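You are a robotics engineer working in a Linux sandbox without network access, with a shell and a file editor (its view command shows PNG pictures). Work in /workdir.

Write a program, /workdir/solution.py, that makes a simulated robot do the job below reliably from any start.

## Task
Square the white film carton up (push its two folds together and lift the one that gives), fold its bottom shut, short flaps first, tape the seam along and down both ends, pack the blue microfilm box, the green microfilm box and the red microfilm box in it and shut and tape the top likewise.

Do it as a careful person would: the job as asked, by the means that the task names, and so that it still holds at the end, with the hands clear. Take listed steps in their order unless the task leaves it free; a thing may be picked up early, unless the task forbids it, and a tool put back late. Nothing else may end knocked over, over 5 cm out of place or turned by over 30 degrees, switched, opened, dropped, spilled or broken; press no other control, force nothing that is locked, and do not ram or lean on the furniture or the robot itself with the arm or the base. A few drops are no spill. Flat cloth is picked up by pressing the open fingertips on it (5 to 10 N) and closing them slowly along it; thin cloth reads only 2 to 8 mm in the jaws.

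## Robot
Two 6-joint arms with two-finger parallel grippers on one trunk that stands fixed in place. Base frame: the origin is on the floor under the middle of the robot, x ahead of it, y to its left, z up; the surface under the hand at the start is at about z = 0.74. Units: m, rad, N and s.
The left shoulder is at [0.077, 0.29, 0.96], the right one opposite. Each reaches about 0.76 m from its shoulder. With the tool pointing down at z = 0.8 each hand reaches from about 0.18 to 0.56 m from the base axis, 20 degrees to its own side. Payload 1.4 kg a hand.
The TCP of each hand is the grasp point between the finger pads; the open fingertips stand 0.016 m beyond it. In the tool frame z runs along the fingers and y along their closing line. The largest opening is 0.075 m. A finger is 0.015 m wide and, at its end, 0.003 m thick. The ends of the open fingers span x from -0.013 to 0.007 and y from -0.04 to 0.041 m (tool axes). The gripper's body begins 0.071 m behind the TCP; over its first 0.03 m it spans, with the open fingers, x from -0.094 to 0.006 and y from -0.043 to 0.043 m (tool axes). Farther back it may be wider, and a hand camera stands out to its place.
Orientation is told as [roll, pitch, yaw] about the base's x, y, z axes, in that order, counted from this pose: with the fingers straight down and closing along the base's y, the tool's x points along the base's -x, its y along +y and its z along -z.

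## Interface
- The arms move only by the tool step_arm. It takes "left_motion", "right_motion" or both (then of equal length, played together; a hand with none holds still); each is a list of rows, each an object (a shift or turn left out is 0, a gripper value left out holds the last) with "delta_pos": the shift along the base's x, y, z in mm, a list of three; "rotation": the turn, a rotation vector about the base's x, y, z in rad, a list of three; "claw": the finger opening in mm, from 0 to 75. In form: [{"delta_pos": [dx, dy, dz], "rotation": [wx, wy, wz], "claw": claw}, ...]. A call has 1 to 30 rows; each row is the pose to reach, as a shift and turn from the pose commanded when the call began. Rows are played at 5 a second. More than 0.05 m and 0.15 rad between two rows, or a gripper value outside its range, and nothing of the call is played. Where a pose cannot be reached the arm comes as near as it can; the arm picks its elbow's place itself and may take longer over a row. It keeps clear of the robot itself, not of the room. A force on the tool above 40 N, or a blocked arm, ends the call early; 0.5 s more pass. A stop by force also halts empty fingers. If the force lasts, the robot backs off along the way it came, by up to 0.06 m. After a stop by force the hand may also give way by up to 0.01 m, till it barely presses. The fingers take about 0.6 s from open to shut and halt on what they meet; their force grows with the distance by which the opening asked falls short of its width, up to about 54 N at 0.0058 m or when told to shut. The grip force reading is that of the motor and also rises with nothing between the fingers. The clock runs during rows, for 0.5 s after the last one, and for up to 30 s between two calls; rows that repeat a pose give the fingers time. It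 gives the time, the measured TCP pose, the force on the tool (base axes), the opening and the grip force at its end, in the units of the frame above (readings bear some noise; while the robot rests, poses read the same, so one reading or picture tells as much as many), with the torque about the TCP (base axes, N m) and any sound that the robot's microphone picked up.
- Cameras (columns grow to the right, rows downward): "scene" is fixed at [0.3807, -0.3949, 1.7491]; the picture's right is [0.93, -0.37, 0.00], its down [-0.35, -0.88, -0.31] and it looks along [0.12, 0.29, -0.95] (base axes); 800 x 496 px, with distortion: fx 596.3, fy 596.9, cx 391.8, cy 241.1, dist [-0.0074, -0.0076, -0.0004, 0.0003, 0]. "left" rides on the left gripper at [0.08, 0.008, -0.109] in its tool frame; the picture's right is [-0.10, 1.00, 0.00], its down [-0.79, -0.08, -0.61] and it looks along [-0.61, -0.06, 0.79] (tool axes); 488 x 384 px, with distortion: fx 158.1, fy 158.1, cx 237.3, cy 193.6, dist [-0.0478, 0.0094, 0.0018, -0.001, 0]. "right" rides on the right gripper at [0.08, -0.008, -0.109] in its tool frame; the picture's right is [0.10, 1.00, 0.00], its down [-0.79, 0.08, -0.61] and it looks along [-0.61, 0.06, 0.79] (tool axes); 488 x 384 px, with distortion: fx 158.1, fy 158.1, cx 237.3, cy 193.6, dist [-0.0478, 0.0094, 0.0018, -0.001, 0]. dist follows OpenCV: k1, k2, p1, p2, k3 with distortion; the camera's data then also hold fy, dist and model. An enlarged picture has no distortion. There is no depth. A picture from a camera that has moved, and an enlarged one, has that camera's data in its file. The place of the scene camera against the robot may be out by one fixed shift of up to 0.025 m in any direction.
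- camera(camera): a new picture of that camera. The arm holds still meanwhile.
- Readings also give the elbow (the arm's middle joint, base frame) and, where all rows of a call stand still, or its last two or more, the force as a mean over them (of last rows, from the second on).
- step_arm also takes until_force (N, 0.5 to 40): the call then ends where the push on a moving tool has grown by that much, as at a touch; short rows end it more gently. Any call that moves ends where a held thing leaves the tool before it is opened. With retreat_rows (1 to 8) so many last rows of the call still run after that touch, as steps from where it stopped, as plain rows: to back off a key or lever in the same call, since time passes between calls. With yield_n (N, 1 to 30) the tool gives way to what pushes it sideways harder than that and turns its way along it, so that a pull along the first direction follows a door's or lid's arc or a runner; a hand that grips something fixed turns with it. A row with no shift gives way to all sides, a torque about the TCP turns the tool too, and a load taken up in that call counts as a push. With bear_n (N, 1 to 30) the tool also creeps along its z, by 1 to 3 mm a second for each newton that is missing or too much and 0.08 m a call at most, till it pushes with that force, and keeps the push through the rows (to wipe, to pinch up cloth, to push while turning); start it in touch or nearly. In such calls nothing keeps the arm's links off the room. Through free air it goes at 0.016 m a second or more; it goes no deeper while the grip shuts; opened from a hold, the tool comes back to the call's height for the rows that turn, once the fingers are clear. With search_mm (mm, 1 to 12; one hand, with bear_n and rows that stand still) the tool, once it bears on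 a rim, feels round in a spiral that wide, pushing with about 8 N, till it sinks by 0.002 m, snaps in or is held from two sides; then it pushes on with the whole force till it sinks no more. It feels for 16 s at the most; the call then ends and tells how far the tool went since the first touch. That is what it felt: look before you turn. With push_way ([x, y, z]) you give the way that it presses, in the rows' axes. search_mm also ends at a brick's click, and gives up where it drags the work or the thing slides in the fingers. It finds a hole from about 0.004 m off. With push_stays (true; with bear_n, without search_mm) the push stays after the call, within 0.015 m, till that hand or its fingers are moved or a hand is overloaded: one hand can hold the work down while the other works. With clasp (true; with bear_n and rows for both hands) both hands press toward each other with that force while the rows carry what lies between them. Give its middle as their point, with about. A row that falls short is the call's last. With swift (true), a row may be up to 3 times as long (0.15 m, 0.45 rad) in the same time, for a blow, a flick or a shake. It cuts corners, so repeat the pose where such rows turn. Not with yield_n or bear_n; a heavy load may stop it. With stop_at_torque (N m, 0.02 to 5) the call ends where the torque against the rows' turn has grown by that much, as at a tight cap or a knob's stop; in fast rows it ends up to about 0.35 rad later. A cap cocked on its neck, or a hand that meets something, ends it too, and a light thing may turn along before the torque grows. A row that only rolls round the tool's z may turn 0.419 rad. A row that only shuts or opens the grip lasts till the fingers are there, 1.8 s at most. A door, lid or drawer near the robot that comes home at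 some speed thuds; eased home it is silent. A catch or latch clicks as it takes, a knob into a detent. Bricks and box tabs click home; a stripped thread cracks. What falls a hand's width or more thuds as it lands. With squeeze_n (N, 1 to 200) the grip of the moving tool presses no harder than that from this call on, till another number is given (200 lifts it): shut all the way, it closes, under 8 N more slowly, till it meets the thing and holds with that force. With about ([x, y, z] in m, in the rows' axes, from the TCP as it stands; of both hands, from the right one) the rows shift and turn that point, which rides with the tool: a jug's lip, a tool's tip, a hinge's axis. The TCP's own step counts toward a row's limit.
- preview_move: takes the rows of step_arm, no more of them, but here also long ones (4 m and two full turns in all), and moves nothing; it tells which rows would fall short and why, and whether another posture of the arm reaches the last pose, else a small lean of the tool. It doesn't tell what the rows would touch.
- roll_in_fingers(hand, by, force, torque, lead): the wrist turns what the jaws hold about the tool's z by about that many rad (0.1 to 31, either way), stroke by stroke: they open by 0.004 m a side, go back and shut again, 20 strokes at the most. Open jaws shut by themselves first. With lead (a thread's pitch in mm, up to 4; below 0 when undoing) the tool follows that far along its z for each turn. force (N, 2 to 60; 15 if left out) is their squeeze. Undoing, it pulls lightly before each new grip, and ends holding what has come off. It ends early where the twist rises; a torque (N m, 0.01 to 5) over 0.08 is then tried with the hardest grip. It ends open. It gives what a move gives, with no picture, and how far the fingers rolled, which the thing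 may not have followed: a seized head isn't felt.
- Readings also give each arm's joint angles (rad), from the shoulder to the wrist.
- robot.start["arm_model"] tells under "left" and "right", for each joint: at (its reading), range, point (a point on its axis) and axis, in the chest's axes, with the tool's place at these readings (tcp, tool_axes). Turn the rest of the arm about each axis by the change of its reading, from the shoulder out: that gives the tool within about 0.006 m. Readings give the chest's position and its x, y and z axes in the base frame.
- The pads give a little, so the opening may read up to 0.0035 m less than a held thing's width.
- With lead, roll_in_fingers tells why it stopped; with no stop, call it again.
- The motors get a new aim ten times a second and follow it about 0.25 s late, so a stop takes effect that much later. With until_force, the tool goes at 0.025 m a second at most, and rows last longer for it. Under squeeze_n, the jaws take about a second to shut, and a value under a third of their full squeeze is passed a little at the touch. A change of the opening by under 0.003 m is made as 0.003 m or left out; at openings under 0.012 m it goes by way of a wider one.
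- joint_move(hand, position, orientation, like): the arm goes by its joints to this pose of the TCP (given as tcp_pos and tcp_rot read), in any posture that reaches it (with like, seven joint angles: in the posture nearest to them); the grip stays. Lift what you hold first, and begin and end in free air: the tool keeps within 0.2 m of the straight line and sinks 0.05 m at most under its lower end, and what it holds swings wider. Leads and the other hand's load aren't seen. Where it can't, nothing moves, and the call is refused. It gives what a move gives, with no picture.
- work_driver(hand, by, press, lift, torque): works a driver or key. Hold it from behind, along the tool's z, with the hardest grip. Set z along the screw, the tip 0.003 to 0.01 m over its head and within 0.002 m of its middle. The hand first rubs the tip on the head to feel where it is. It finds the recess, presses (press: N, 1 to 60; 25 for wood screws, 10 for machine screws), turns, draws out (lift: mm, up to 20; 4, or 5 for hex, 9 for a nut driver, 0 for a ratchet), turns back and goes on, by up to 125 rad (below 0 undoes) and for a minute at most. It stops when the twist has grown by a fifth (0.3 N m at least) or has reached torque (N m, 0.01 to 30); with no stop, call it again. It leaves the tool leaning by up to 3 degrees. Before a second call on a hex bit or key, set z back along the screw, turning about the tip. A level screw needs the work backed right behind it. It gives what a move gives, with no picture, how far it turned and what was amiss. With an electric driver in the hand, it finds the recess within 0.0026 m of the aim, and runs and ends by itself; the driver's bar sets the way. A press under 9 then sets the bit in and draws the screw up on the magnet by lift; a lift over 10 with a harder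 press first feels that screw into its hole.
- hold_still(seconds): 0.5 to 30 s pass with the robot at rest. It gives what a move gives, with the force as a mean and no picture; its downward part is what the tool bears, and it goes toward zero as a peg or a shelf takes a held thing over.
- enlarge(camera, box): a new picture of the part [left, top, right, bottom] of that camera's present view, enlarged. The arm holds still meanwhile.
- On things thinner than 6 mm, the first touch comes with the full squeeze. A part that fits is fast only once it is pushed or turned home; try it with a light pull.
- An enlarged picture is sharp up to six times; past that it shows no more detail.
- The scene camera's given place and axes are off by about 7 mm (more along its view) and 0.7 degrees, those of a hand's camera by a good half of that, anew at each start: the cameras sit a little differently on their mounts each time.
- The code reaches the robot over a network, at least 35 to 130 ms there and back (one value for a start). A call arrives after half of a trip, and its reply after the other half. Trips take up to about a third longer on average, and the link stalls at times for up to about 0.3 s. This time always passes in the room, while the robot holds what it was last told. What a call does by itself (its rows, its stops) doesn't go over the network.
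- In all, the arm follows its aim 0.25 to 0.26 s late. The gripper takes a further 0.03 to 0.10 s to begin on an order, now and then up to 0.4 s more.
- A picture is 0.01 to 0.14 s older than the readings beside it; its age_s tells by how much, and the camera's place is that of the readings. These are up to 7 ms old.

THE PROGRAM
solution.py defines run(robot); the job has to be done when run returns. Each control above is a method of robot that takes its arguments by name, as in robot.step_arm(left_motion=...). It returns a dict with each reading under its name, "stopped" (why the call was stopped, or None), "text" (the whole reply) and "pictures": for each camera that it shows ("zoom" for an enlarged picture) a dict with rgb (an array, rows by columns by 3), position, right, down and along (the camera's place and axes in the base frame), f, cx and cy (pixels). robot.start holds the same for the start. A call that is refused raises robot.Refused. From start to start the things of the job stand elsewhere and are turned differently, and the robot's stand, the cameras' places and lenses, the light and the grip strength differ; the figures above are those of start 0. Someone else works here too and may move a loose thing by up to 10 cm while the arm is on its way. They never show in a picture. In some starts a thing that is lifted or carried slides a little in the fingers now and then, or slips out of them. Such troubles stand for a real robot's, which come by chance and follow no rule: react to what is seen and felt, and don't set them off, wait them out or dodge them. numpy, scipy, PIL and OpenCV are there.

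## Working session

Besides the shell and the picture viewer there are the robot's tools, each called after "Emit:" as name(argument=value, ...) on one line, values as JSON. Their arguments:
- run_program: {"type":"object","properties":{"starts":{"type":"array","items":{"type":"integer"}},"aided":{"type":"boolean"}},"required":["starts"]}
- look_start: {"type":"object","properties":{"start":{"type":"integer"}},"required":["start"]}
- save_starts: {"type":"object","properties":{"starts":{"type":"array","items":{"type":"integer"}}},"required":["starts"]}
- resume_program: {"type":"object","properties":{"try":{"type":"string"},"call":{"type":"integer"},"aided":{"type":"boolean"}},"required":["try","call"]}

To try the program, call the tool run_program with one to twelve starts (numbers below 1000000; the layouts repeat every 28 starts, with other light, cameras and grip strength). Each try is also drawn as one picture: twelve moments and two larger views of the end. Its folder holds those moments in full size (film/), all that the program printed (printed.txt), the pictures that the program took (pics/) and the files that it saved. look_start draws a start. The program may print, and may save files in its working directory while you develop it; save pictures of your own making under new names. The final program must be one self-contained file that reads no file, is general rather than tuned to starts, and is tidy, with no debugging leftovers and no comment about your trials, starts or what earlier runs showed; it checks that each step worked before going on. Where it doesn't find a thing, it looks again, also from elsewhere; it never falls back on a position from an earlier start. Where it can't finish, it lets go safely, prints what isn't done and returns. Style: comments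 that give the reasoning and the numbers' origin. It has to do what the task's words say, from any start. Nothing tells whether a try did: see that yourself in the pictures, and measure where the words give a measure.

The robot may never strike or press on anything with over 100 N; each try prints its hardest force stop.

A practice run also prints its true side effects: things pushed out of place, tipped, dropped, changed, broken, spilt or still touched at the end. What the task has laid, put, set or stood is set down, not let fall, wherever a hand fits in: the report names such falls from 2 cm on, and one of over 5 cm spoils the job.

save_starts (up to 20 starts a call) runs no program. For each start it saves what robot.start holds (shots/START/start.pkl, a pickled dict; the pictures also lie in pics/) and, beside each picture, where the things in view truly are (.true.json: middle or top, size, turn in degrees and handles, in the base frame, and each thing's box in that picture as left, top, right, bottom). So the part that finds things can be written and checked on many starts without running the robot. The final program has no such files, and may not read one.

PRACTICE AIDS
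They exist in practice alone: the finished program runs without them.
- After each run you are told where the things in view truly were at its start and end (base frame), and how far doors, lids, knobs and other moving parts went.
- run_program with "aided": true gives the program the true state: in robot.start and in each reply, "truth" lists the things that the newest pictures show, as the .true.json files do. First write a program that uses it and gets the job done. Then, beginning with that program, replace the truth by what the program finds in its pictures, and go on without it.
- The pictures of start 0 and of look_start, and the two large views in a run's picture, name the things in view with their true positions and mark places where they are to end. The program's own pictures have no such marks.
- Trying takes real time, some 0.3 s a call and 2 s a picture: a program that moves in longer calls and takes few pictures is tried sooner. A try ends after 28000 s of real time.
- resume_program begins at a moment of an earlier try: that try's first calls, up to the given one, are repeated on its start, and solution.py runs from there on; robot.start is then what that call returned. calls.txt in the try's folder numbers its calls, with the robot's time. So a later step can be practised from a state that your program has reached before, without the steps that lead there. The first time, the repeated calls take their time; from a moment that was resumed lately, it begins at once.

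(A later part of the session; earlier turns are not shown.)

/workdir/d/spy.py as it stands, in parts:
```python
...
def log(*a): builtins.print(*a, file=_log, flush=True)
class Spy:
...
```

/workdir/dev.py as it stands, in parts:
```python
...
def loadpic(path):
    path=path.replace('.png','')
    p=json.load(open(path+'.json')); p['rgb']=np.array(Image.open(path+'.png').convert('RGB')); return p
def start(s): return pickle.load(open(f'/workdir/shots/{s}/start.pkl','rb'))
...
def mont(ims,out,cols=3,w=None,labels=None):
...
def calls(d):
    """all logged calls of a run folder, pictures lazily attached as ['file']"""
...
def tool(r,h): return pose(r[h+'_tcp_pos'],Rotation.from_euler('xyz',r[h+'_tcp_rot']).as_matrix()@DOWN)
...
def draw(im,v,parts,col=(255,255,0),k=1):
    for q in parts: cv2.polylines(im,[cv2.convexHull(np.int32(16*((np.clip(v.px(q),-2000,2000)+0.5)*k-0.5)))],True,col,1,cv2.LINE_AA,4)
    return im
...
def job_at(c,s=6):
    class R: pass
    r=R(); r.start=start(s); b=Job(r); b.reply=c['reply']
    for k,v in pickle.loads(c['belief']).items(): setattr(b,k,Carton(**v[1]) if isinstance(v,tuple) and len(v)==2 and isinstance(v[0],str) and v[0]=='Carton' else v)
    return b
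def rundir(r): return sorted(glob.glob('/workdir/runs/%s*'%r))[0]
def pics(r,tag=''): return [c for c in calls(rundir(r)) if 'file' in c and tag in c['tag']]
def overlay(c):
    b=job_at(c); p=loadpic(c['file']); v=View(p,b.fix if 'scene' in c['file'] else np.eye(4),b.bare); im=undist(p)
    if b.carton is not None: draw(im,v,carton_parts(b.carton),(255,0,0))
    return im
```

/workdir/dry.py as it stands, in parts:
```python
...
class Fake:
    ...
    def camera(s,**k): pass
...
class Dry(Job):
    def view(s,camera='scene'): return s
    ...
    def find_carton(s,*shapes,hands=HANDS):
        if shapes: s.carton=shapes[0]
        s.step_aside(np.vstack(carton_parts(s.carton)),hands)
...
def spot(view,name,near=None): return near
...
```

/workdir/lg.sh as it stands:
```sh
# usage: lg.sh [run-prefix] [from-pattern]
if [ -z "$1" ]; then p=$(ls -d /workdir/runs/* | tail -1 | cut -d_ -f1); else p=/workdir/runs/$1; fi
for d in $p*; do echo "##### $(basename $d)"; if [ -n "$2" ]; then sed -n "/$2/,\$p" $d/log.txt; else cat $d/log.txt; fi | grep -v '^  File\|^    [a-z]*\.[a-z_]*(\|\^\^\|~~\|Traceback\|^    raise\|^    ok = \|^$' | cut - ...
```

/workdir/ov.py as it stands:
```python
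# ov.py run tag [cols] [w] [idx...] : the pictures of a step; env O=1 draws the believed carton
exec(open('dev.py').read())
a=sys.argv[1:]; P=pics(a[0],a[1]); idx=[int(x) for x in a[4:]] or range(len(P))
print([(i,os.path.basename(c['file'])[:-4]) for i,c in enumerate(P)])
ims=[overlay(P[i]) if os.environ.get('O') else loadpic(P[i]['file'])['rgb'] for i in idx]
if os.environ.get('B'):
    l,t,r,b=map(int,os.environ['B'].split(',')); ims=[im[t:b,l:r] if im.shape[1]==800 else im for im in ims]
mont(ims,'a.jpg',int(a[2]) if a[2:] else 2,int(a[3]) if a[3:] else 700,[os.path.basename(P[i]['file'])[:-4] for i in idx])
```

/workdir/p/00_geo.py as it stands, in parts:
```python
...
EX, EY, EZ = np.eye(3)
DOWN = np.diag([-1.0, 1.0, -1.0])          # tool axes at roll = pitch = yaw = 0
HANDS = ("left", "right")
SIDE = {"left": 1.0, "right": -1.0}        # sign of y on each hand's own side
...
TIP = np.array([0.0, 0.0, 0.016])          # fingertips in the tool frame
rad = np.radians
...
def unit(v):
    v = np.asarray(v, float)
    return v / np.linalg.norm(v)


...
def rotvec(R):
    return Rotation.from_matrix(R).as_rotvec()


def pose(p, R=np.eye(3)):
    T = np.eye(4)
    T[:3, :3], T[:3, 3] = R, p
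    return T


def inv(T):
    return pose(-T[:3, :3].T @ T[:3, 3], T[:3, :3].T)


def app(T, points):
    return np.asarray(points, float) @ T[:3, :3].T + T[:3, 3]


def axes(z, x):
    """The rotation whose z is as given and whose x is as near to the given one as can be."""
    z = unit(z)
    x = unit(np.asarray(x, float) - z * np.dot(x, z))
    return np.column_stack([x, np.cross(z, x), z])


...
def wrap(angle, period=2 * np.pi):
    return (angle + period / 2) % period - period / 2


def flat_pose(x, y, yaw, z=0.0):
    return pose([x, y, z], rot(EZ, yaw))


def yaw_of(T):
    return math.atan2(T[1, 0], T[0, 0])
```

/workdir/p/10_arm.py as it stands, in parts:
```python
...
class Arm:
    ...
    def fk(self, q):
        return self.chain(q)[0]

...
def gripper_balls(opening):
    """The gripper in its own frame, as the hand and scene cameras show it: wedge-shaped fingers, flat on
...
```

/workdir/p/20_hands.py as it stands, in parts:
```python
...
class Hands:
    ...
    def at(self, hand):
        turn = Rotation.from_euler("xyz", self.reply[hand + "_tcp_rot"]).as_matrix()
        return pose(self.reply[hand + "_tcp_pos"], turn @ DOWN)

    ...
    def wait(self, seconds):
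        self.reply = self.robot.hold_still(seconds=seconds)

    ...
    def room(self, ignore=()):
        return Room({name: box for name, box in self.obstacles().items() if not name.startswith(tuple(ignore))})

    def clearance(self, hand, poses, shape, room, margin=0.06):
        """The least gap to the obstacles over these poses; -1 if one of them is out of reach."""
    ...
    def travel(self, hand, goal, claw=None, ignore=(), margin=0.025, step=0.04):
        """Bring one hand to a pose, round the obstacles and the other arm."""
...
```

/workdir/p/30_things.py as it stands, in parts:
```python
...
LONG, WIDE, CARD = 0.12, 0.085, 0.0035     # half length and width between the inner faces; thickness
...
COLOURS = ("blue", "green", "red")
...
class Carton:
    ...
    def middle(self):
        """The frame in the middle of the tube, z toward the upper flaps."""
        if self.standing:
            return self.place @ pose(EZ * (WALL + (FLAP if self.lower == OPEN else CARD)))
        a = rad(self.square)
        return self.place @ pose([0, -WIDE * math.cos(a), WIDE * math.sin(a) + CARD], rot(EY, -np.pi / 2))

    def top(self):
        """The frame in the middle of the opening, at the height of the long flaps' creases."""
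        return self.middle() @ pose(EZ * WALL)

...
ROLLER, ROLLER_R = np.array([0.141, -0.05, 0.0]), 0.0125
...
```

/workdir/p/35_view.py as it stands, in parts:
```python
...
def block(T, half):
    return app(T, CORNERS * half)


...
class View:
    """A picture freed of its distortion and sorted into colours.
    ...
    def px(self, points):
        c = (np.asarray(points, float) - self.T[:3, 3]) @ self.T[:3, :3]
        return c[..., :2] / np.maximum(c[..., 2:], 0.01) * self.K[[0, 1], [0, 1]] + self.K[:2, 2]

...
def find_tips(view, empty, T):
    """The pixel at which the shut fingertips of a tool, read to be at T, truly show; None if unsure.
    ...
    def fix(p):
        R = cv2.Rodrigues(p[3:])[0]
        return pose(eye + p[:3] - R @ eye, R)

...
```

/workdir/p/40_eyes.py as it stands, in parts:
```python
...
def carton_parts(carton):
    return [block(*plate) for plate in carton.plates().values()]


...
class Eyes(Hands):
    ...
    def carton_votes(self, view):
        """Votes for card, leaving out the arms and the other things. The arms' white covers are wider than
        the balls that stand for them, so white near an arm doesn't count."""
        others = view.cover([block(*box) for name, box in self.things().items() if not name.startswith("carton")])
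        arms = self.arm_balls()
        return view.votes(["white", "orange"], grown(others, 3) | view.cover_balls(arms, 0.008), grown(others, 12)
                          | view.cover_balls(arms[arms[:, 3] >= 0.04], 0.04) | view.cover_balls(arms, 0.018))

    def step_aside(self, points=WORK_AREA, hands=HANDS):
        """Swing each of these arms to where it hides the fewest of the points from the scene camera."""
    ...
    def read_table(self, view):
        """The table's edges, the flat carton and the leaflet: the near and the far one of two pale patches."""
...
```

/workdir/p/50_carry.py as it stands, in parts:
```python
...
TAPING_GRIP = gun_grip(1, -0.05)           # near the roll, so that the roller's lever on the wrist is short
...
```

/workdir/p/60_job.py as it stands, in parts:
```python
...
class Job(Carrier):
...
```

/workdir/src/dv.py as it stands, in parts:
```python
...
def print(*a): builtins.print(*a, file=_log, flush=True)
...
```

```bash
cd /workdir && cat >> dev.py <<'E'
def true_roller(c):
    b=job_at(c); T=c['truth']; t=T['red tape gun']; I=T['carton inside']; top=b.carton.top()
    C=flat_pose(*I['top'][:2],wrap(rad(I['yaw']+90),np.pi),top[2,3])
    G=b.at('right')@inv(TAPING_GRIP)
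    x=unit(app(inv(G),t['centre'])-app(inv(G),t['handles'][0])); R=cv2.Rodrigues(np.cross(unit([0.0905,0.017,0]),x))[0]
    return dict(true=1e3*app(inv(C),t['centre']+G[:3,:3]@R@ROLLER),read=1e3*app(inv(top)@G,ROLLER),centre=1e3*app(inv(G),t['centre']),handle=1e3*app(inv(G),t['handles'][0]),carton=1e3*(inv(top)@C)[:2,3],yaw=np.degrees(yaw_of(inv(top)@C)))
E
cat > t1.py <<'E'
exec(open('dev.py').read())
for c in pics('085_start1','taping'):
    if 'scene' in c['file'] and c['reply']['right_width']<0.03: print(c['t'],c['file'][-14:],true_roller(c),c['truth']['red tape gun'])
E
python3 t1.py; B=380,0,640,260 python3 ov.py 085_start1 "taping the bottom" 2 700 1 2
```

```text
504.5 /222_scene.png {'true': array([ 27.889, -44.393,  40.897]), 'read': array([ 48.296, -60.794,  53.176]), 'centre': array([12.409, -9.321,  5.384]), 'handle': array([-81.428, -18.488,  -2.336]), 'carton': array([5.622, 3.183]), 'yaw': np.float64(-1.28647889756541)} {'name': 'red tape gun', 'centre': [0.511, -0.231, 1.129], 'size': [0.307, 0.125, 0.058], 'yaw': -115.0, 'tilt': 85, 'foot_top_z': [0.965, 1.293], 'handles': [[0.518, -0.197, 1.217]]}
530.4 /241_scene.png {'true': array([110.958, -44.558,  -8.153]), 'read': array([ 90.522, -58.71 ,   6.009]), 'centre': array([15.804, -7.689, -7.866]), 'handle': array([-78.279, -18.162,   4.811]), 'carton': array([5.622, 3.183]), 'yaw': np.float64(-1.28647889756541)} {'name': 'red tape gun', 'centre': [0.561, -0.23, 1.079], 'size': [0.307, 0.125, 0.058], 'yaw': -43.0, 'tilt': 100, 'foot_top_z': [0.914, 1.243], 'handles': [[0.544, -0.197, 1.167]]}
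577.5 /261_scene.png {'true': array([ 40.332, -52.641,  64.15 ]), 'read': array([ 61.74 , -62.711,  67.256]), 'centre': array([ 2.514, -7.121,  3.546]), 'handle': array([-91.691, -18.706,  -7.376]), 'carton': array([3.429, 5.808]), 'yaw': np.float64(0.069579678452457)} {'name': 'red tape gun', 'centre': [0.451, -0.171, 1.153], 'size': [0.307, 0.125, 0.058], 'yaw': -134.0, 'tilt': 86, 'foot_top_z': [0.989, 1.318], 'handles': [[0.473, -0.141, 1.241]]}
610.6 /282_scene.png {'true': array([   9.557, -135.326,   -6.721]), 'read': array([  22.84 , -107.664,  -11.048]), 'centre': array([ 2.924,  0.311, -1.57 ]), 'handle': array([-91.313, -10.546, -11.185]), 'carton': array([ 4.418, 36.663]), 'yaw': np.float64(-0.930420321547556)} {'name': 'red tape gun', 'centre': [0.368, -0.279, 1.045], 'size': [0.307, 0.125, 0.058], 'yaw': 77.0, 'tilt': 85, 'foot_top_z': [0.877, 1.212], 'handles': [[0.367, -0.3, 1.138]]}
649.2 /299_scene.png {'true': array([ 48.609, -38.757,  71.513]), 'read': array([ 60.912, -46.852,  72.108]), 'centre': array([ 1.333, -5.221, -5.072]), 'handle': array([-92.82 , -17.822, -15.729]), 'carton': array([2.901, 4.496]), 'yaw': np.float64(0.069579678452457)} {'name': 'red tape gun', 'centre': [0.476, -0.139, 1.159], 'size': [0.307, 0.125, 0.058], 'yaw': -138.0, 'tilt': 86, 'foot_top_z': [0.996, 1.322], 'handles': [[0.495, -0.113, 1.249]]}
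679.8 /317_scene.png {'true': array([  15.654, -108.558,   13.343]), 'read': array([ 36.917, -93.254,   8.127]), 'centre': array([ 0.539,  1.855, -9.412]), 'handle': array([-93.042, -10.21 , -18.3  ]), 'carton': array([ 9.103, 18.007]), 'yaw': np.float64(5.069579678452452)} {'name': 'red tape gun', 'centre': [0.405, -0.254, 1.058], 'size': [0.307, 0.125, 0.058], 'yaw': 74.0, 'tilt': 87, 'foot_top_z': [0.891, 1.224], 'handles': [[0.4, -0.28, 1.149]]}
[(0, '215_right'), (1, '222_scene'), (2, '241_scene'), (3, '252_scene'), (4, '254_right'), (5, '261_scene'), (6, '282_scene'), (7, '290_scene'), (8, '292_right'), (9, '299_scene'), (10, '317_scene'), (11, '325_scene'), (12, '326_scene'), (13, '327_left'), (14, '328_right')]
```

View /workdir/v/a.jpg

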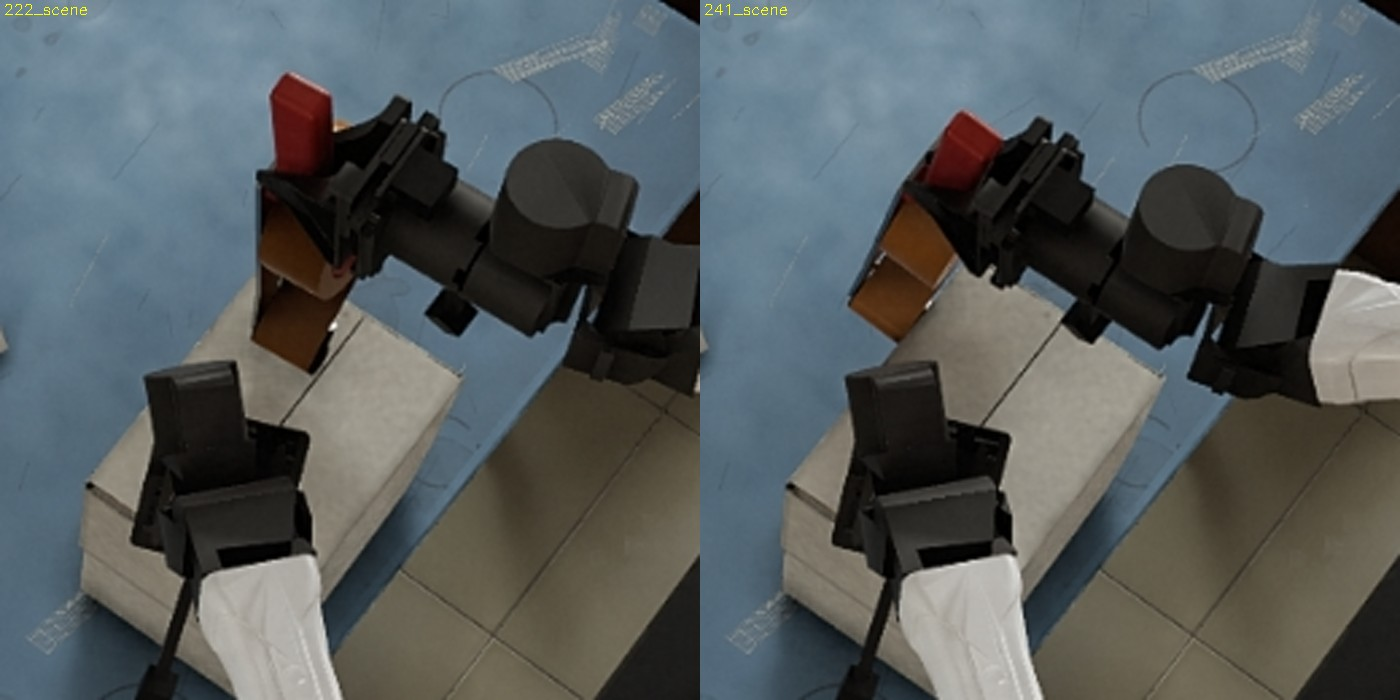

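```bash
cd /workdir && for s in 2 5 6; do sh lg.sh 085_start$s "== 4" | grep -v roller | cut -c1-130 | head -34; done; python3 ov.py 085_start6 "folding the bottom" 3 530
```

```text
##### 085_start2
== 4 squaring the carton t=174 cpu=6
    check 0.0 0.0 0
    levels 0.010385559681791433 -0.0003732006232378682
    carton [ 0.466 -0.133  0.02 ] 80 False 0.95 0.0
    C [0.468, -0.16, 0.742] yaw -89.0 tilt 0 lew=90 | b [0.408, 0.33, 0.789] 92 | g [0.494, 0.33, 0.789] 91 | r [0.33, 0.327, 0.78
== 5 standing it bottom up t=243 cpu=8
    check 0.0 0.0 0
    flap 0.0003
    TROUBLE standing it bottom up a flap is not between the fingers
    carton [ 0.501 -0.137 -0.04 ] 80 False 0.83 0.0
    check 0.002 0.0 12
    flap 0.0
    TROUBLE standing it bottom up a flap is not between the fingers
    carton [ 0.533 -0.145 -0.06 ] 80 False 0.75 0.0
    check 0.0 0.0 0
    flap 0.0
    TROUBLE standing it bottom up a flap is not between the fingers
    carton [ 0.558 -0.153 -0.04 ] 80 False 0.68 0.0
    C [0.559, -0.171, 0.742] yaw -94.0 tilt 0 lew=85 | b [0.408, 0.33, 0.789] 92 | g [0.494, 0.33, 0.789] 91 | r [0.33, 0.327, 0.7
##### 085_start5
== 4 squaring the carton t=168 cpu=7
    check 0.005 0.01 207
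    levels 0.008480368528663839 -0.0006706524093557098
    carton [ 0.463 -0.181  0.02 ] 100 False 0.87 0.02
    C [0.472, -0.165, 0.742] yaw -89.0 tilt 0 lew=92 | b [0.451, 0.353, 0.789] 89 | g [0.368, 0.35, 0.789] -90 | r [0.287, 0.344, 
== 5 standing it bottom up t=236 cpu=9
    check 0.0 0.0 0
    flap 0.0036
    carton [ 0.43  -0.158  0.012] 90.0 True 0.58 0.22
    C [0.344, -0.16, 0.884] yaw -90.0 tilt 90 lew=89 | b [0.451, 0.353, 0.789] 89 | g [0.368, 0.35, 0.789] -90 | r [0.287, 0.344, 
== 6 lining it up t=269 cpu=10
    C [0.344, -0.16, 0.884] yaw -90.0 tilt 90 lew=89 | b [0.451, 0.353, 0.789] 89 | g [0.368, 0.35, 0.789] -90 | r [0.287, 0.344, 
== 7 folding the bottom shut t=269 cpu=10
    check 0.009 0.0 552
    carton [ 0.43  -0.158  0.012] 90.0 True 0.55 0.28
    carton [ 0.43  -0.158  0.012] 90.0 True 0.55 0.28
    TROUBLE folding the bottom shut the carton is not seen as it should be
    carton [ 0.43  -0.158  0.012] 90.0 True 0.54 0.28
    carton [ 0.43  -0.158  0.012] 90.0 True 0.55 0.28
<run_path>.Failed: the carton is not seen as it should be
    C [0.343, -0.156, 0.884] yaw -90.0 tilt 90 leb=28 lew=88 rib=26 | b [0.451, 0.353, 0.789] 89 | g [0.368, 0.35, 0.789] -90 | r 
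##### 085_start6
== 4 squaring the carton t=168 cpu=6
    check 0.004 0.0 48
    levels 0.004806414667959934 0.000618425951246393
    carton [ 0.473 -0.186 -0.02 ] 100 False 0.99 0.0
    C [0.49, -0.115, 0.742] yaw -90.0 tilt 0 lew=91 | b [0.422, 0.353, 0.789] 91 | g [0.343, 0.356, 0.789] 92 | r [0.509, 0.355, 0
== 5 standing it bottom up t=237 cpu=8
    check 0.0 0.0 0
    flap 0.0034
    carton [ 0.425 -0.158  0.032] 90.0 True 0.6 0.03
    C [0.338, -0.16, 0.884] yaw -88.0 tilt 90 lew=89 | b [0.422, 0.353, 0.789] 91 | g [0.343, 0.356, 0.789] 92 | r [0.509, 0.355, 
== 6 lining it up t=271 cpu=9
    C [0.338, -0.16, 0.884] yaw -88.0 tilt 90 lew=89 | b [0.422, 0.353, 0.789] 91 | g [0.343, 0.356, 0.789] 92 | r [0.509, 0.355, 
== 7 folding the bottom shut t=271 cpu=9
    check 0.003 0.02 151
    carton [ 0.425 -0.16   0.052] 90.0 True 0.65 0.02
    check 0.0 0.0 0
    carton [ 0.427 -0.158  0.032] 90.0 True 0.7 0.11
    check 0.002 0.005 62
    flap 0.0031
    anchor [ 0.042 -0.068 -0.001]
    flap 0.0
    TROUBLE folding the bottom shut a flap is not between the fingers
    carton [ 0.322 -0.172 -0.168] 90.0 True 0.39 0.0
    check 0.0 0.0 0
    carton [ 0.316 -0.17  -0.168] 90.0 True 0.35 0.17
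    check 0.004 0.005 53
    flap 0.0
    TROUBLE folding the bottom shut a flap is not between the fingers
    carton [ 0.315 -0.183 -0.178] 90.0 True 0.35 0.17
    check 0.001 0.0 10
    carton [ 0.315 -0.183 -0.178] 90.0 True 0.35 0.18
    check 0.003 0.0 39
    flap 0.0
[(0, '134_scene'), (1, '137_scene'), (2, '142_scene'), (3, '146_scene'), (4, '154_scene'), (5, '157_scene'), (6, '175_scene'), (7, '182_scene'), (8, '185_scene'), (9, '194_scene'), (10, '198_scene'), (11, '203_scene'), (12, '210_scene'), (13, '213_scene'), (14, '221_scene'), (15, '225_scene'), (16, '230_scene'), (17, '238_scene'), (18, '239_scene'), (19, '240_left'), (20, '241_right')]
```

View /workdir/v/a.jpg

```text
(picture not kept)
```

```bash
cd /workdir && cat > t1.py <<'E'
exec(open('dev.py').read())
C=[c for c in calls(rundir(sys.argv[1])) if sys.argv[2] in c['tag']]
for c in C[int(sys.argv[3]):int(sys.argv[4])]:
    r=c['reply']; t=c['truth']
    print('%.1f'%c['t'],c['name'][:4],*[(app(tool(r,h),TIP)*1e3).round().astype(int) for h in HANDS],*[np.round(r[h+'_ft_force']).astype(int) for h in HANDS], round(r['left_width']*1e3), (c['file'][-13:-4],t['carton']['centre'],t['carton']['yaw'],t['carton']['tilt'],' '.join('%s=%.0f'%(n.split()[1][:2]+n.split()[2][0],v['now']) for n,v in t.items() if 'now' in v and abs(v['now'])>3)) if c['name']=='camera' else '')
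E
cp t1.py rd.py; python3 rd.py 085_start6 folding 22 50; B=240,220,560,496 python3 ov.py 085_start6 "folding the bottom" 2 600 5 6
```

```text
350.9 step [ 509  -11 1009] [ 215 -455 1004] [-8  1 -2] [0 0 2] 30 
355.8 step [ 509  -11 1009] [ 390  -87 1027] [-2  1  0] [0 0 2] 30 
355.8 came [ 509  -11 1009] [ 390  -87 1027] [-2  1  0] [0 0 2] 30 ('157_scene', [0.341, -0.156, 0.884], -88.0, 90, 'leb=59 lew=88 baw=92 rib=60 riw=88')
358.7 step [ 509  -11 1009] [391 -87 946] [-3  1  0] [ 1 -1  6] 30 
360.7 step [510 -67 988] [391 -87 946] [-6  2 -1] [ 1 -1  4] 30 
363.4 step [512 -67 988] [391 -86 946] [ 4 -2  1] [0 0 4] 3 
364.5 hold [512 -67 988] [391 -86 946] [ 5 -2  1] [-1 -1  5] 3 
366.9 step [479 -67 976] [390 -86 946] [ 5 -3  1] [0 1 4] 3 
368.5 step [479 -67 976] [ 390  -87 1036] [ 4 -2  0] [ 0  1 -2] 3 
370.2 step [465 -69 960] [ 390  -87 1036] [ 2 -1  4] [ 0  1 -1] 3 
371.8 step [465 -69 960] [ 483 -216  986] [0 1 3] [-7  0 -2] 3 
373.2 step [466 -69 958] [ 474 -218  959] [-2  2  2] [6 0 3] 3 
374.7 step [466 -69 959] [ 476 -217  961] [0 1 2] [ 3 -1  3] 14 
376.5 step [446 -13 973] [ 478 -217  962] [ 4 -2 -2] [ 3 -1  2] 14 
378.9 step [447 -13 973] [ 472 -224  940] [ 2  0 -1] [-3  0 14] 14 
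382.0 step [ 336  -15 1000] [ 472 -224  940] [ 2  0 -2] [-2 -1 15] 30 
384.0 step [339 -72 990] [ 471 -224  940] [0 5 2] [-2 -2 14] 30 
386.2 step [337 -73 990] [ 471 -224  940] [ 0  1 -1] [-1 -1 14] 0 
387.4 hold [337 -73 990] [ 471 -224  940] [ 0 -1  0] [-1 -2 15] 0 
387.4 came [337 -73 990] [ 471 -224  940] [ 0 -1  0] [-1 -2 15] 0 ('175_scene', [0.3, -0.147, 0.884], -92.0, 90, 'leb=84 bab=37 lew=88 baw=92 rib=88 riw=88')
389.0 step [337 -73 990] [ 472 -224  940] [0 1 0] [-2 -1 15] 20 
390.6 step [293 -73 993] [ 465 -223  938] [ 6 -3 -2] [-2 -1 14] 20 
392.0 step [286 -73 992] [ 460 -229  928] [ 3 -2  0] [0 0 3] 20 
393.6 step [286 -73 992] [ 443 -236  967] [ 4 -1 -1] [-5  0 -2] 20 
399.0 step [305 399 985] [ 443 -237  967] [-2  0 -2] [ 0  0 -1] 20 
403.9 step [305 399 985] [ 289 -408  968] [1 0 1] [-2  1 -1] 20 
403.9 came [305 399 985] [ 289 -408  968] [1 0 1] [-2  1 -1] 20 ('182_scene', [0.241, -0.151, 0.878], -100.0, 88, 'leb=83 bab=34 lew=88 baw=92 rib=88 riw=88')
407.7 step [344 -48 998] [ 289 -408  968] [0 0 2] [ 0  0 -1] 0 
[(0, '134_scene'), (1, '137_scene'), (2, '142_scene'), (3, '146_scene'), (4, '154_scene'), (5, '157_scene'), (6, '175_scene'), (7, '182_scene'), (8, '185_scene'), (9, '194_scene'), (10, '198_scene'), (11, '203_scene'), (12, '210_scene'), (13, '213_scene'), (14, '221_scene'), (15, '225_scene'), (16, '230_scene'), (17, '238_scene'), (18, '239_scene'), (19, '240_left'), (20, '241_right')]
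```

View /workdir/v/a.jpg

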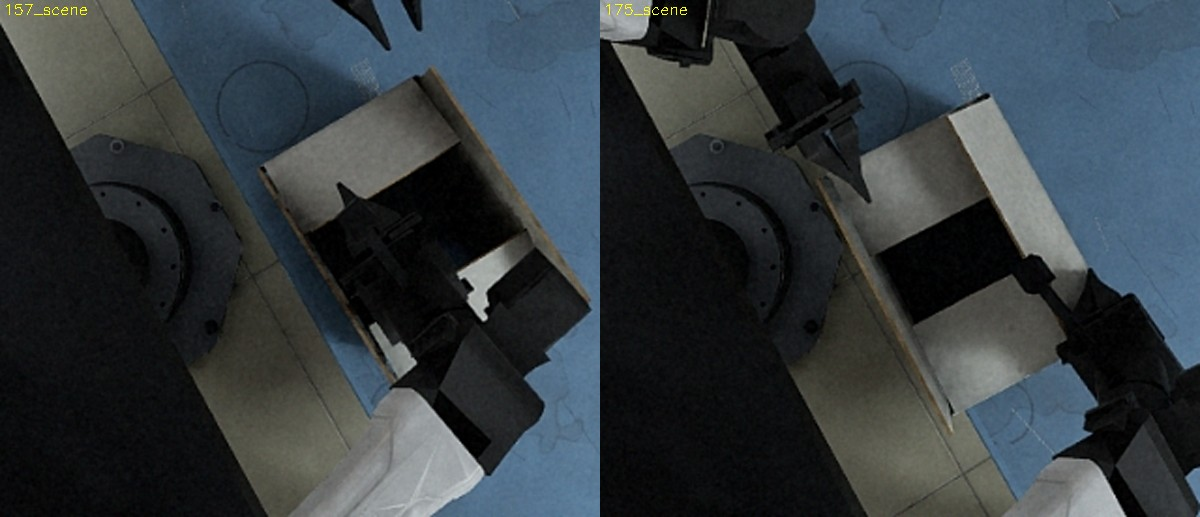

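```bash
cd /workdir && python3 rd.py 085_start2 "standing it" 0 9; O=1 B=200,130,560,400 python3 ov.py 085_start2 "standing it" 2 640 0 1; grep -h levels runs/07[5-9]*/log.txt runs/08*/log.txt
```

```text
246.3 step [303 400 985] [ 305 -400  984] [-1  0  1] [ 4 -1  2] 0 
252.6 step [ 304 -160  913] [ 305 -400  984] [0 0 3] [-1  1 -1] 36 
252.6 came [ 304 -160  913] [ 305 -400  984] [0 0 3] [-1  1 -1] 36 ('121_scene', [0.468, -0.16, 0.742], -89.0, 0, 'lew=90 baw=90 riw=90')
254.4 step [ 344 -160  913] [ 305 -400  984] [-3  2  2] [-1  0  0] 36 
256.8 step [ 344 -160  913] [ 305 -400  984] [0 0 1] [-1  0  0] 0 
257.9 hold [ 344 -160  913] [ 305 -400  984] [-1 -1  0] [-1  1  0] 0 
257.9 came [ 344 -160  913] [ 305 -400  984] [-1 -1  0] [-1  1  0] 0 ('125_scene', [0.502, -0.16, 0.742], -92.0, 0, 'lew=88 baw=92 riw=88')
259.5 step [ 344 -160  913] [ 305 -400  984] [-1  0  0] [-1  0  1] 20 
261.1 step [ 344 -160  967] [ 305 -400  984] [ 0  0 -5] [0 0 0] 20 
[(0, '121_scene'), (1, '125_scene'), (2, '130_scene'), (3, '133_scene'), (4, '137_scene'), (5, '142_scene'), (6, '145_scene'), (7, '149_scene'), (8, '154_scene'), (9, '155_scene'), (10, '156_left'), (11, '157_right')]
    levels 0.0008435842993430465 0.004055909491938237
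    levels 0.002118652598424352 0.003452526102779463
    levels 0.010385559681791433 -0.0003732006232378682
    levels 0.008480368528663839 -0.0006706524093557098
    levels 0.004806414667959934 0.000618425951246393
```

View /workdir/v/a.jpg

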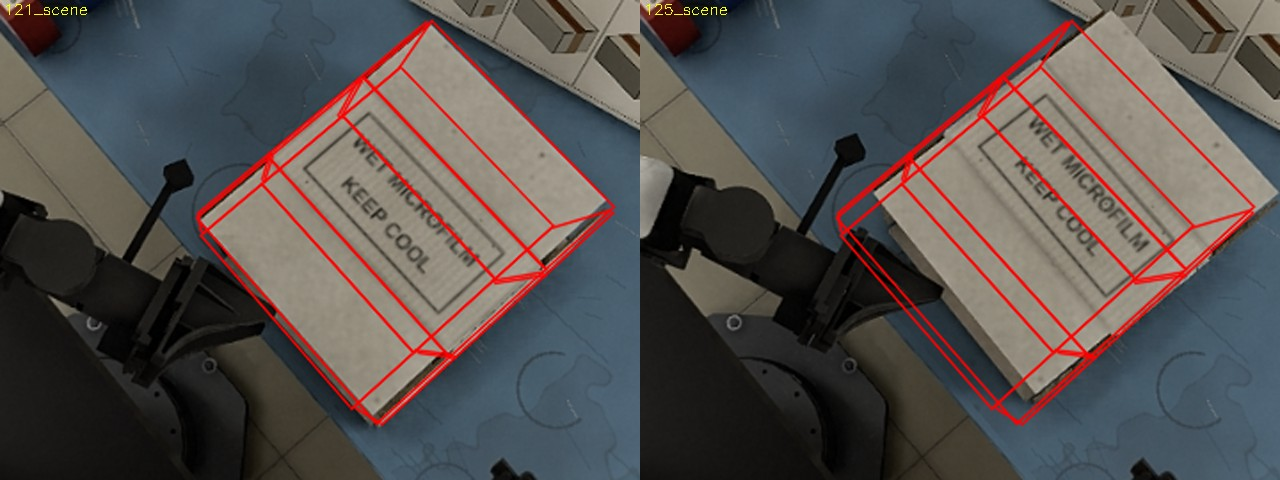

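```bash
cd /workdir && cat > t1.py <<'E'
exec(open('dev.py').read())
P=pics('085_start5','folding')
ims=[]
for c in (pics('085_start5','standing')[-1],P[2]):
    b=job_at(c); p=loadpic(c['file']); v=View(p,b.fix,b.bare); V=b.carton_votes(v)
    u,w=v.px(b.carton.middle()[:3,3]).astype(int); s=np.s_[max(w-110,0):w+110,max(u-130,0):u+130]
    ims+=[overlay(c)[s],draw(np.uint8(np.dstack([V*127+128]*3)),v,carton_parts(b.carton),(255,0,0))[s]]
mont(ims,'a.jpg',2,600)
E
python3 t1.py
```

```text
(no output)
```

View /workdir/v/a.jpg

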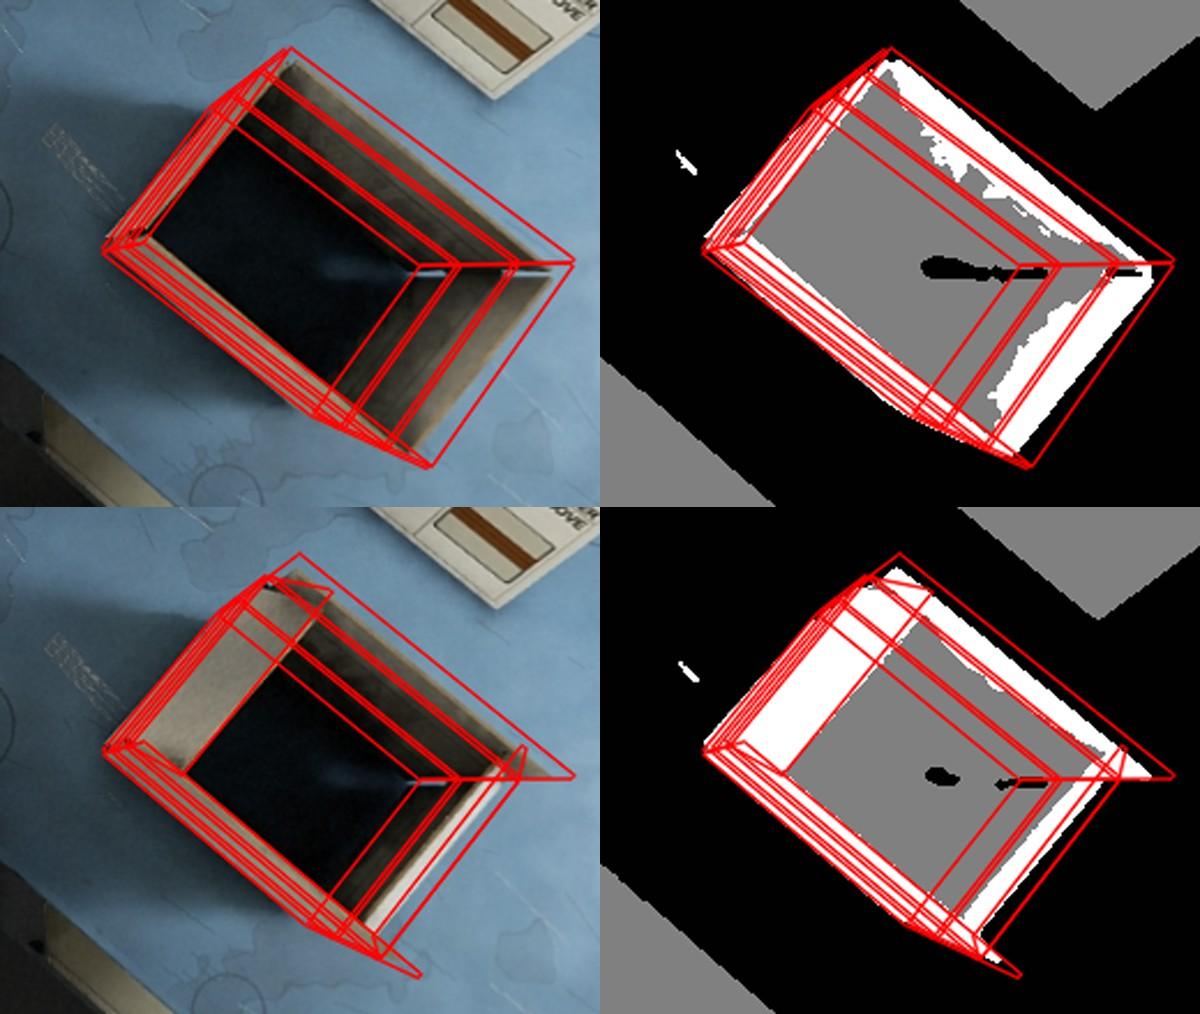

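```bash
cd /workdir && cat > t1.py <<'E'
exec(open('dev.py').read())
for run in ('085_start1','085_start2','085_start5','085_start6'):
    P=pics(run,'finding'); print(run,[c['file'][-13:-4] for c in P])
    b=job_at(P[-1]); p=loadpic(P[0]['file']); eye=np.array(p['position'])
    print(' eye',eye,'f',p['f'],'shift',app(b.fix,eye)-eye,'turn',np.degrees(rotvec(b.fix[:3,:3])))
    b0=job_at(P[0]); empty=View(p,np.eye(4),b0.bare); fixed=View(p,b.fix,b0.bare)
    for c in P[1:7]:
        if 'scene' not in c['file']: continue
        j=job_at(c); v=View(loadpic(c['file']),np.eye(4),b0.bare)
        for h in HANDS:
            T=j.at(h)
            if abs(app(T,TIP)[2]-0.88)<0.02:
                px=find_tips(v,empty,T); print('   ',h,app(T,TIP),None if px is None else (px-v.px(app(T,TIP)),px-fixed.px(app(T,TIP))))
    print(P[-1]['truth']['carton']['size'])
E
python3 t1.py
```

```text
085_start1 ['002_scene', '005_scene', '008_scene', '012_scene', '019_scene', '022_scene', '025_scene', '026_scene', '028_scene', '030_right']
 eye [0.256 0.402 2.152] f 673.9 shift [-0.022  0.014  0.001] turn [0.161 0.475 0.243]
    left [0.44  0.278 0.88 ] (array([ -6.586, -18.34 ]), array([ 0.062, -0.157]))
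    left [0.439 0.118 0.881] (array([ -7.159, -17.739]), array([-0.58 , -0.777]))
    left [ 0.439 -0.04   0.879] (array([ -7.297, -15.877]), array([-0.866,  0.009]))
    right [ 0.44  -0.059  0.879] (array([ -5.619, -16.161]), array([ 0.789, -0.396]))
    right [ 0.44  -0.201  0.881] (array([ -5.73 , -14.877]), array([0.513, 0.074]))
    right [ 0.439 -0.34   0.879] (array([ -6.125, -13.484]), array([-0.081,  0.735]))
[0.24, 0.116, 0.004]
085_start2 ['002_scene', '006_scene', '009_scene', '013_scene', '019_scene', '022_scene', '026_scene', '028_scene', '029_scene', '031_right']
 eye [ 0.284 -0.285  1.834] f 585.5 shift [-0.005 -0.01  -0.016] turn [-0.156  0.128  0.239]
    left [0.439 0.24  0.88 ] (array([ -0.841, -12.501]), array([ 1.075, -0.27 ]))
    left [0.44  0.16  0.879] (array([ -1.426, -11.788]), array([0.282, 0.038]))
    left [ 0.441 -0.081  0.881] (array([ -4.434, -12.777]), array([-3.38 , -2.197]))
    right [ 0.438 -0.06   0.879] None
    right [ 0.44  -0.199  0.879] (array([-1.911, -8.138]), array([-1.202,  1.752]))
    right [ 0.439 -0.34   0.881] (array([ 2.131, -8.777]), array([2.397, 0.271]))
[0.24, 0.116, 0.004]
085_start5 ['002_scene', '006_scene', '010_scene', '014_scene', '020_scene', '024_scene', '027_scene', '029_scene', '030_scene', '032_right']
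 eye [0.258 0.031 1.841] f 494.4 shift [-0.    -0.013 -0.023] turn [-0.137  0.072 -0.12 ]
    left [0.439 0.281 0.88 ] (array([-6.122, -9.231]), array([ 0.258, -0.169]))
    left [0.439 0.081 0.881] (array([-5.838, -8.484]), array([-1.227, -0.63 ]))
    left [ 0.441 -0.04   0.881] (array([-7.798, -8.521]), array([-4.301, -1.405]))
    right [ 0.44  -0.059  0.882] (array([-1.217, -4.61 ]), array([2.111, 2.384]))
    right [ 0.44 -0.2   0.88] (array([-0.522, -6.108]), array([ 1.496, -0.025]))
    right [ 0.44  -0.3    0.881] NoneTraceback (most recent call last):
  File "/workdir/t1.py", line 14, in <module>
    print(P[-1]['truth']['carton']['size'])
          ~~~~~~~~~~~~~~^^^^^^^^^^
KeyError: 'carton'
```

```bash
cd /workdir && cat > d/cal.py <<'E'
def run(robot):
    robot = Spy(robot); job = Job(robot); robot.job = job; robot.tag = 'pre'
    job.step_aside(); view = job.view(); job.read_table(view)
    job.loose = {c: T for c in COLOURS for T in [spot(view, c)] if T is not None}
    job.find_carton()
    C = job.carton.place @ pose(-EY * WIDE); corners = block(C, (0.143, 0.205, 0))[::2]
    dice = np.random.default_rng(1); robot.tag = 'cal'
    for hand in HANDS:
        arm = job.arm[hand]; n = 0; pic = robot.start['pictures'][hand]
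        T0 = pose(robot.start[hand + '_tcp_pos'], Rotation.from_euler('xyz', robot.start[hand + '_tcp_rot']).as_matrix() @ DOWN)
        mount = inv(T0) @ pose(pic['position'], axes(pic['along'], pic['right']))
        Q = []
        for _ in range(60000):
            q = arm.lo + 0.15 + dice.random(6) * (arm.hi - arm.lo - 0.3); q[0] = dice.uniform(-1, 1.2)
            T = arm.fk(q)
            if not (0.88 < T[2, 3] < 1.1 and 0.28 < T[0, 3] < 0.6 and -0.15 < SIDE[hand] * T[1, 3] < 0.35): continue
            c = app(inv(T @ mount), corners)
            if (c[:, 2] < 0.08).any() or (np.abs(c[:, :2] / c[:, 2:]) < [1.4, 1.15]).all(1).sum() < 4: continue
            if job.clearance(hand, [T], gripper_balls(0.0), job.room(), 0.1) < 0.04 or T[2, 3] - 0.1 * abs(T[2, 0]) < 0.87: continue
            Q.append(q)
            if len(Q) >= 60: break
        log(hand, len(Q))
        pick = [Q[0]]
        while len(pick) < min(14, len(Q)): pick.append(max(Q, key=lambda q: min(np.linalg.norm((q - p) * [2, 1, 1, 1, 1, .7]) for p in pick)))
        for q in pick:
            try: job.travel(hand, arm.fk(q), 0.0)
            except (Failed, robot.Refused) as e: log(e); continue
            job.wait(0.5); robot.camera(camera=hand); robot.camera(camera='scene')
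        job.step_aside(hands=[hand])
E
python3 mk.py d/cal.py
```

```text
(no output)
```

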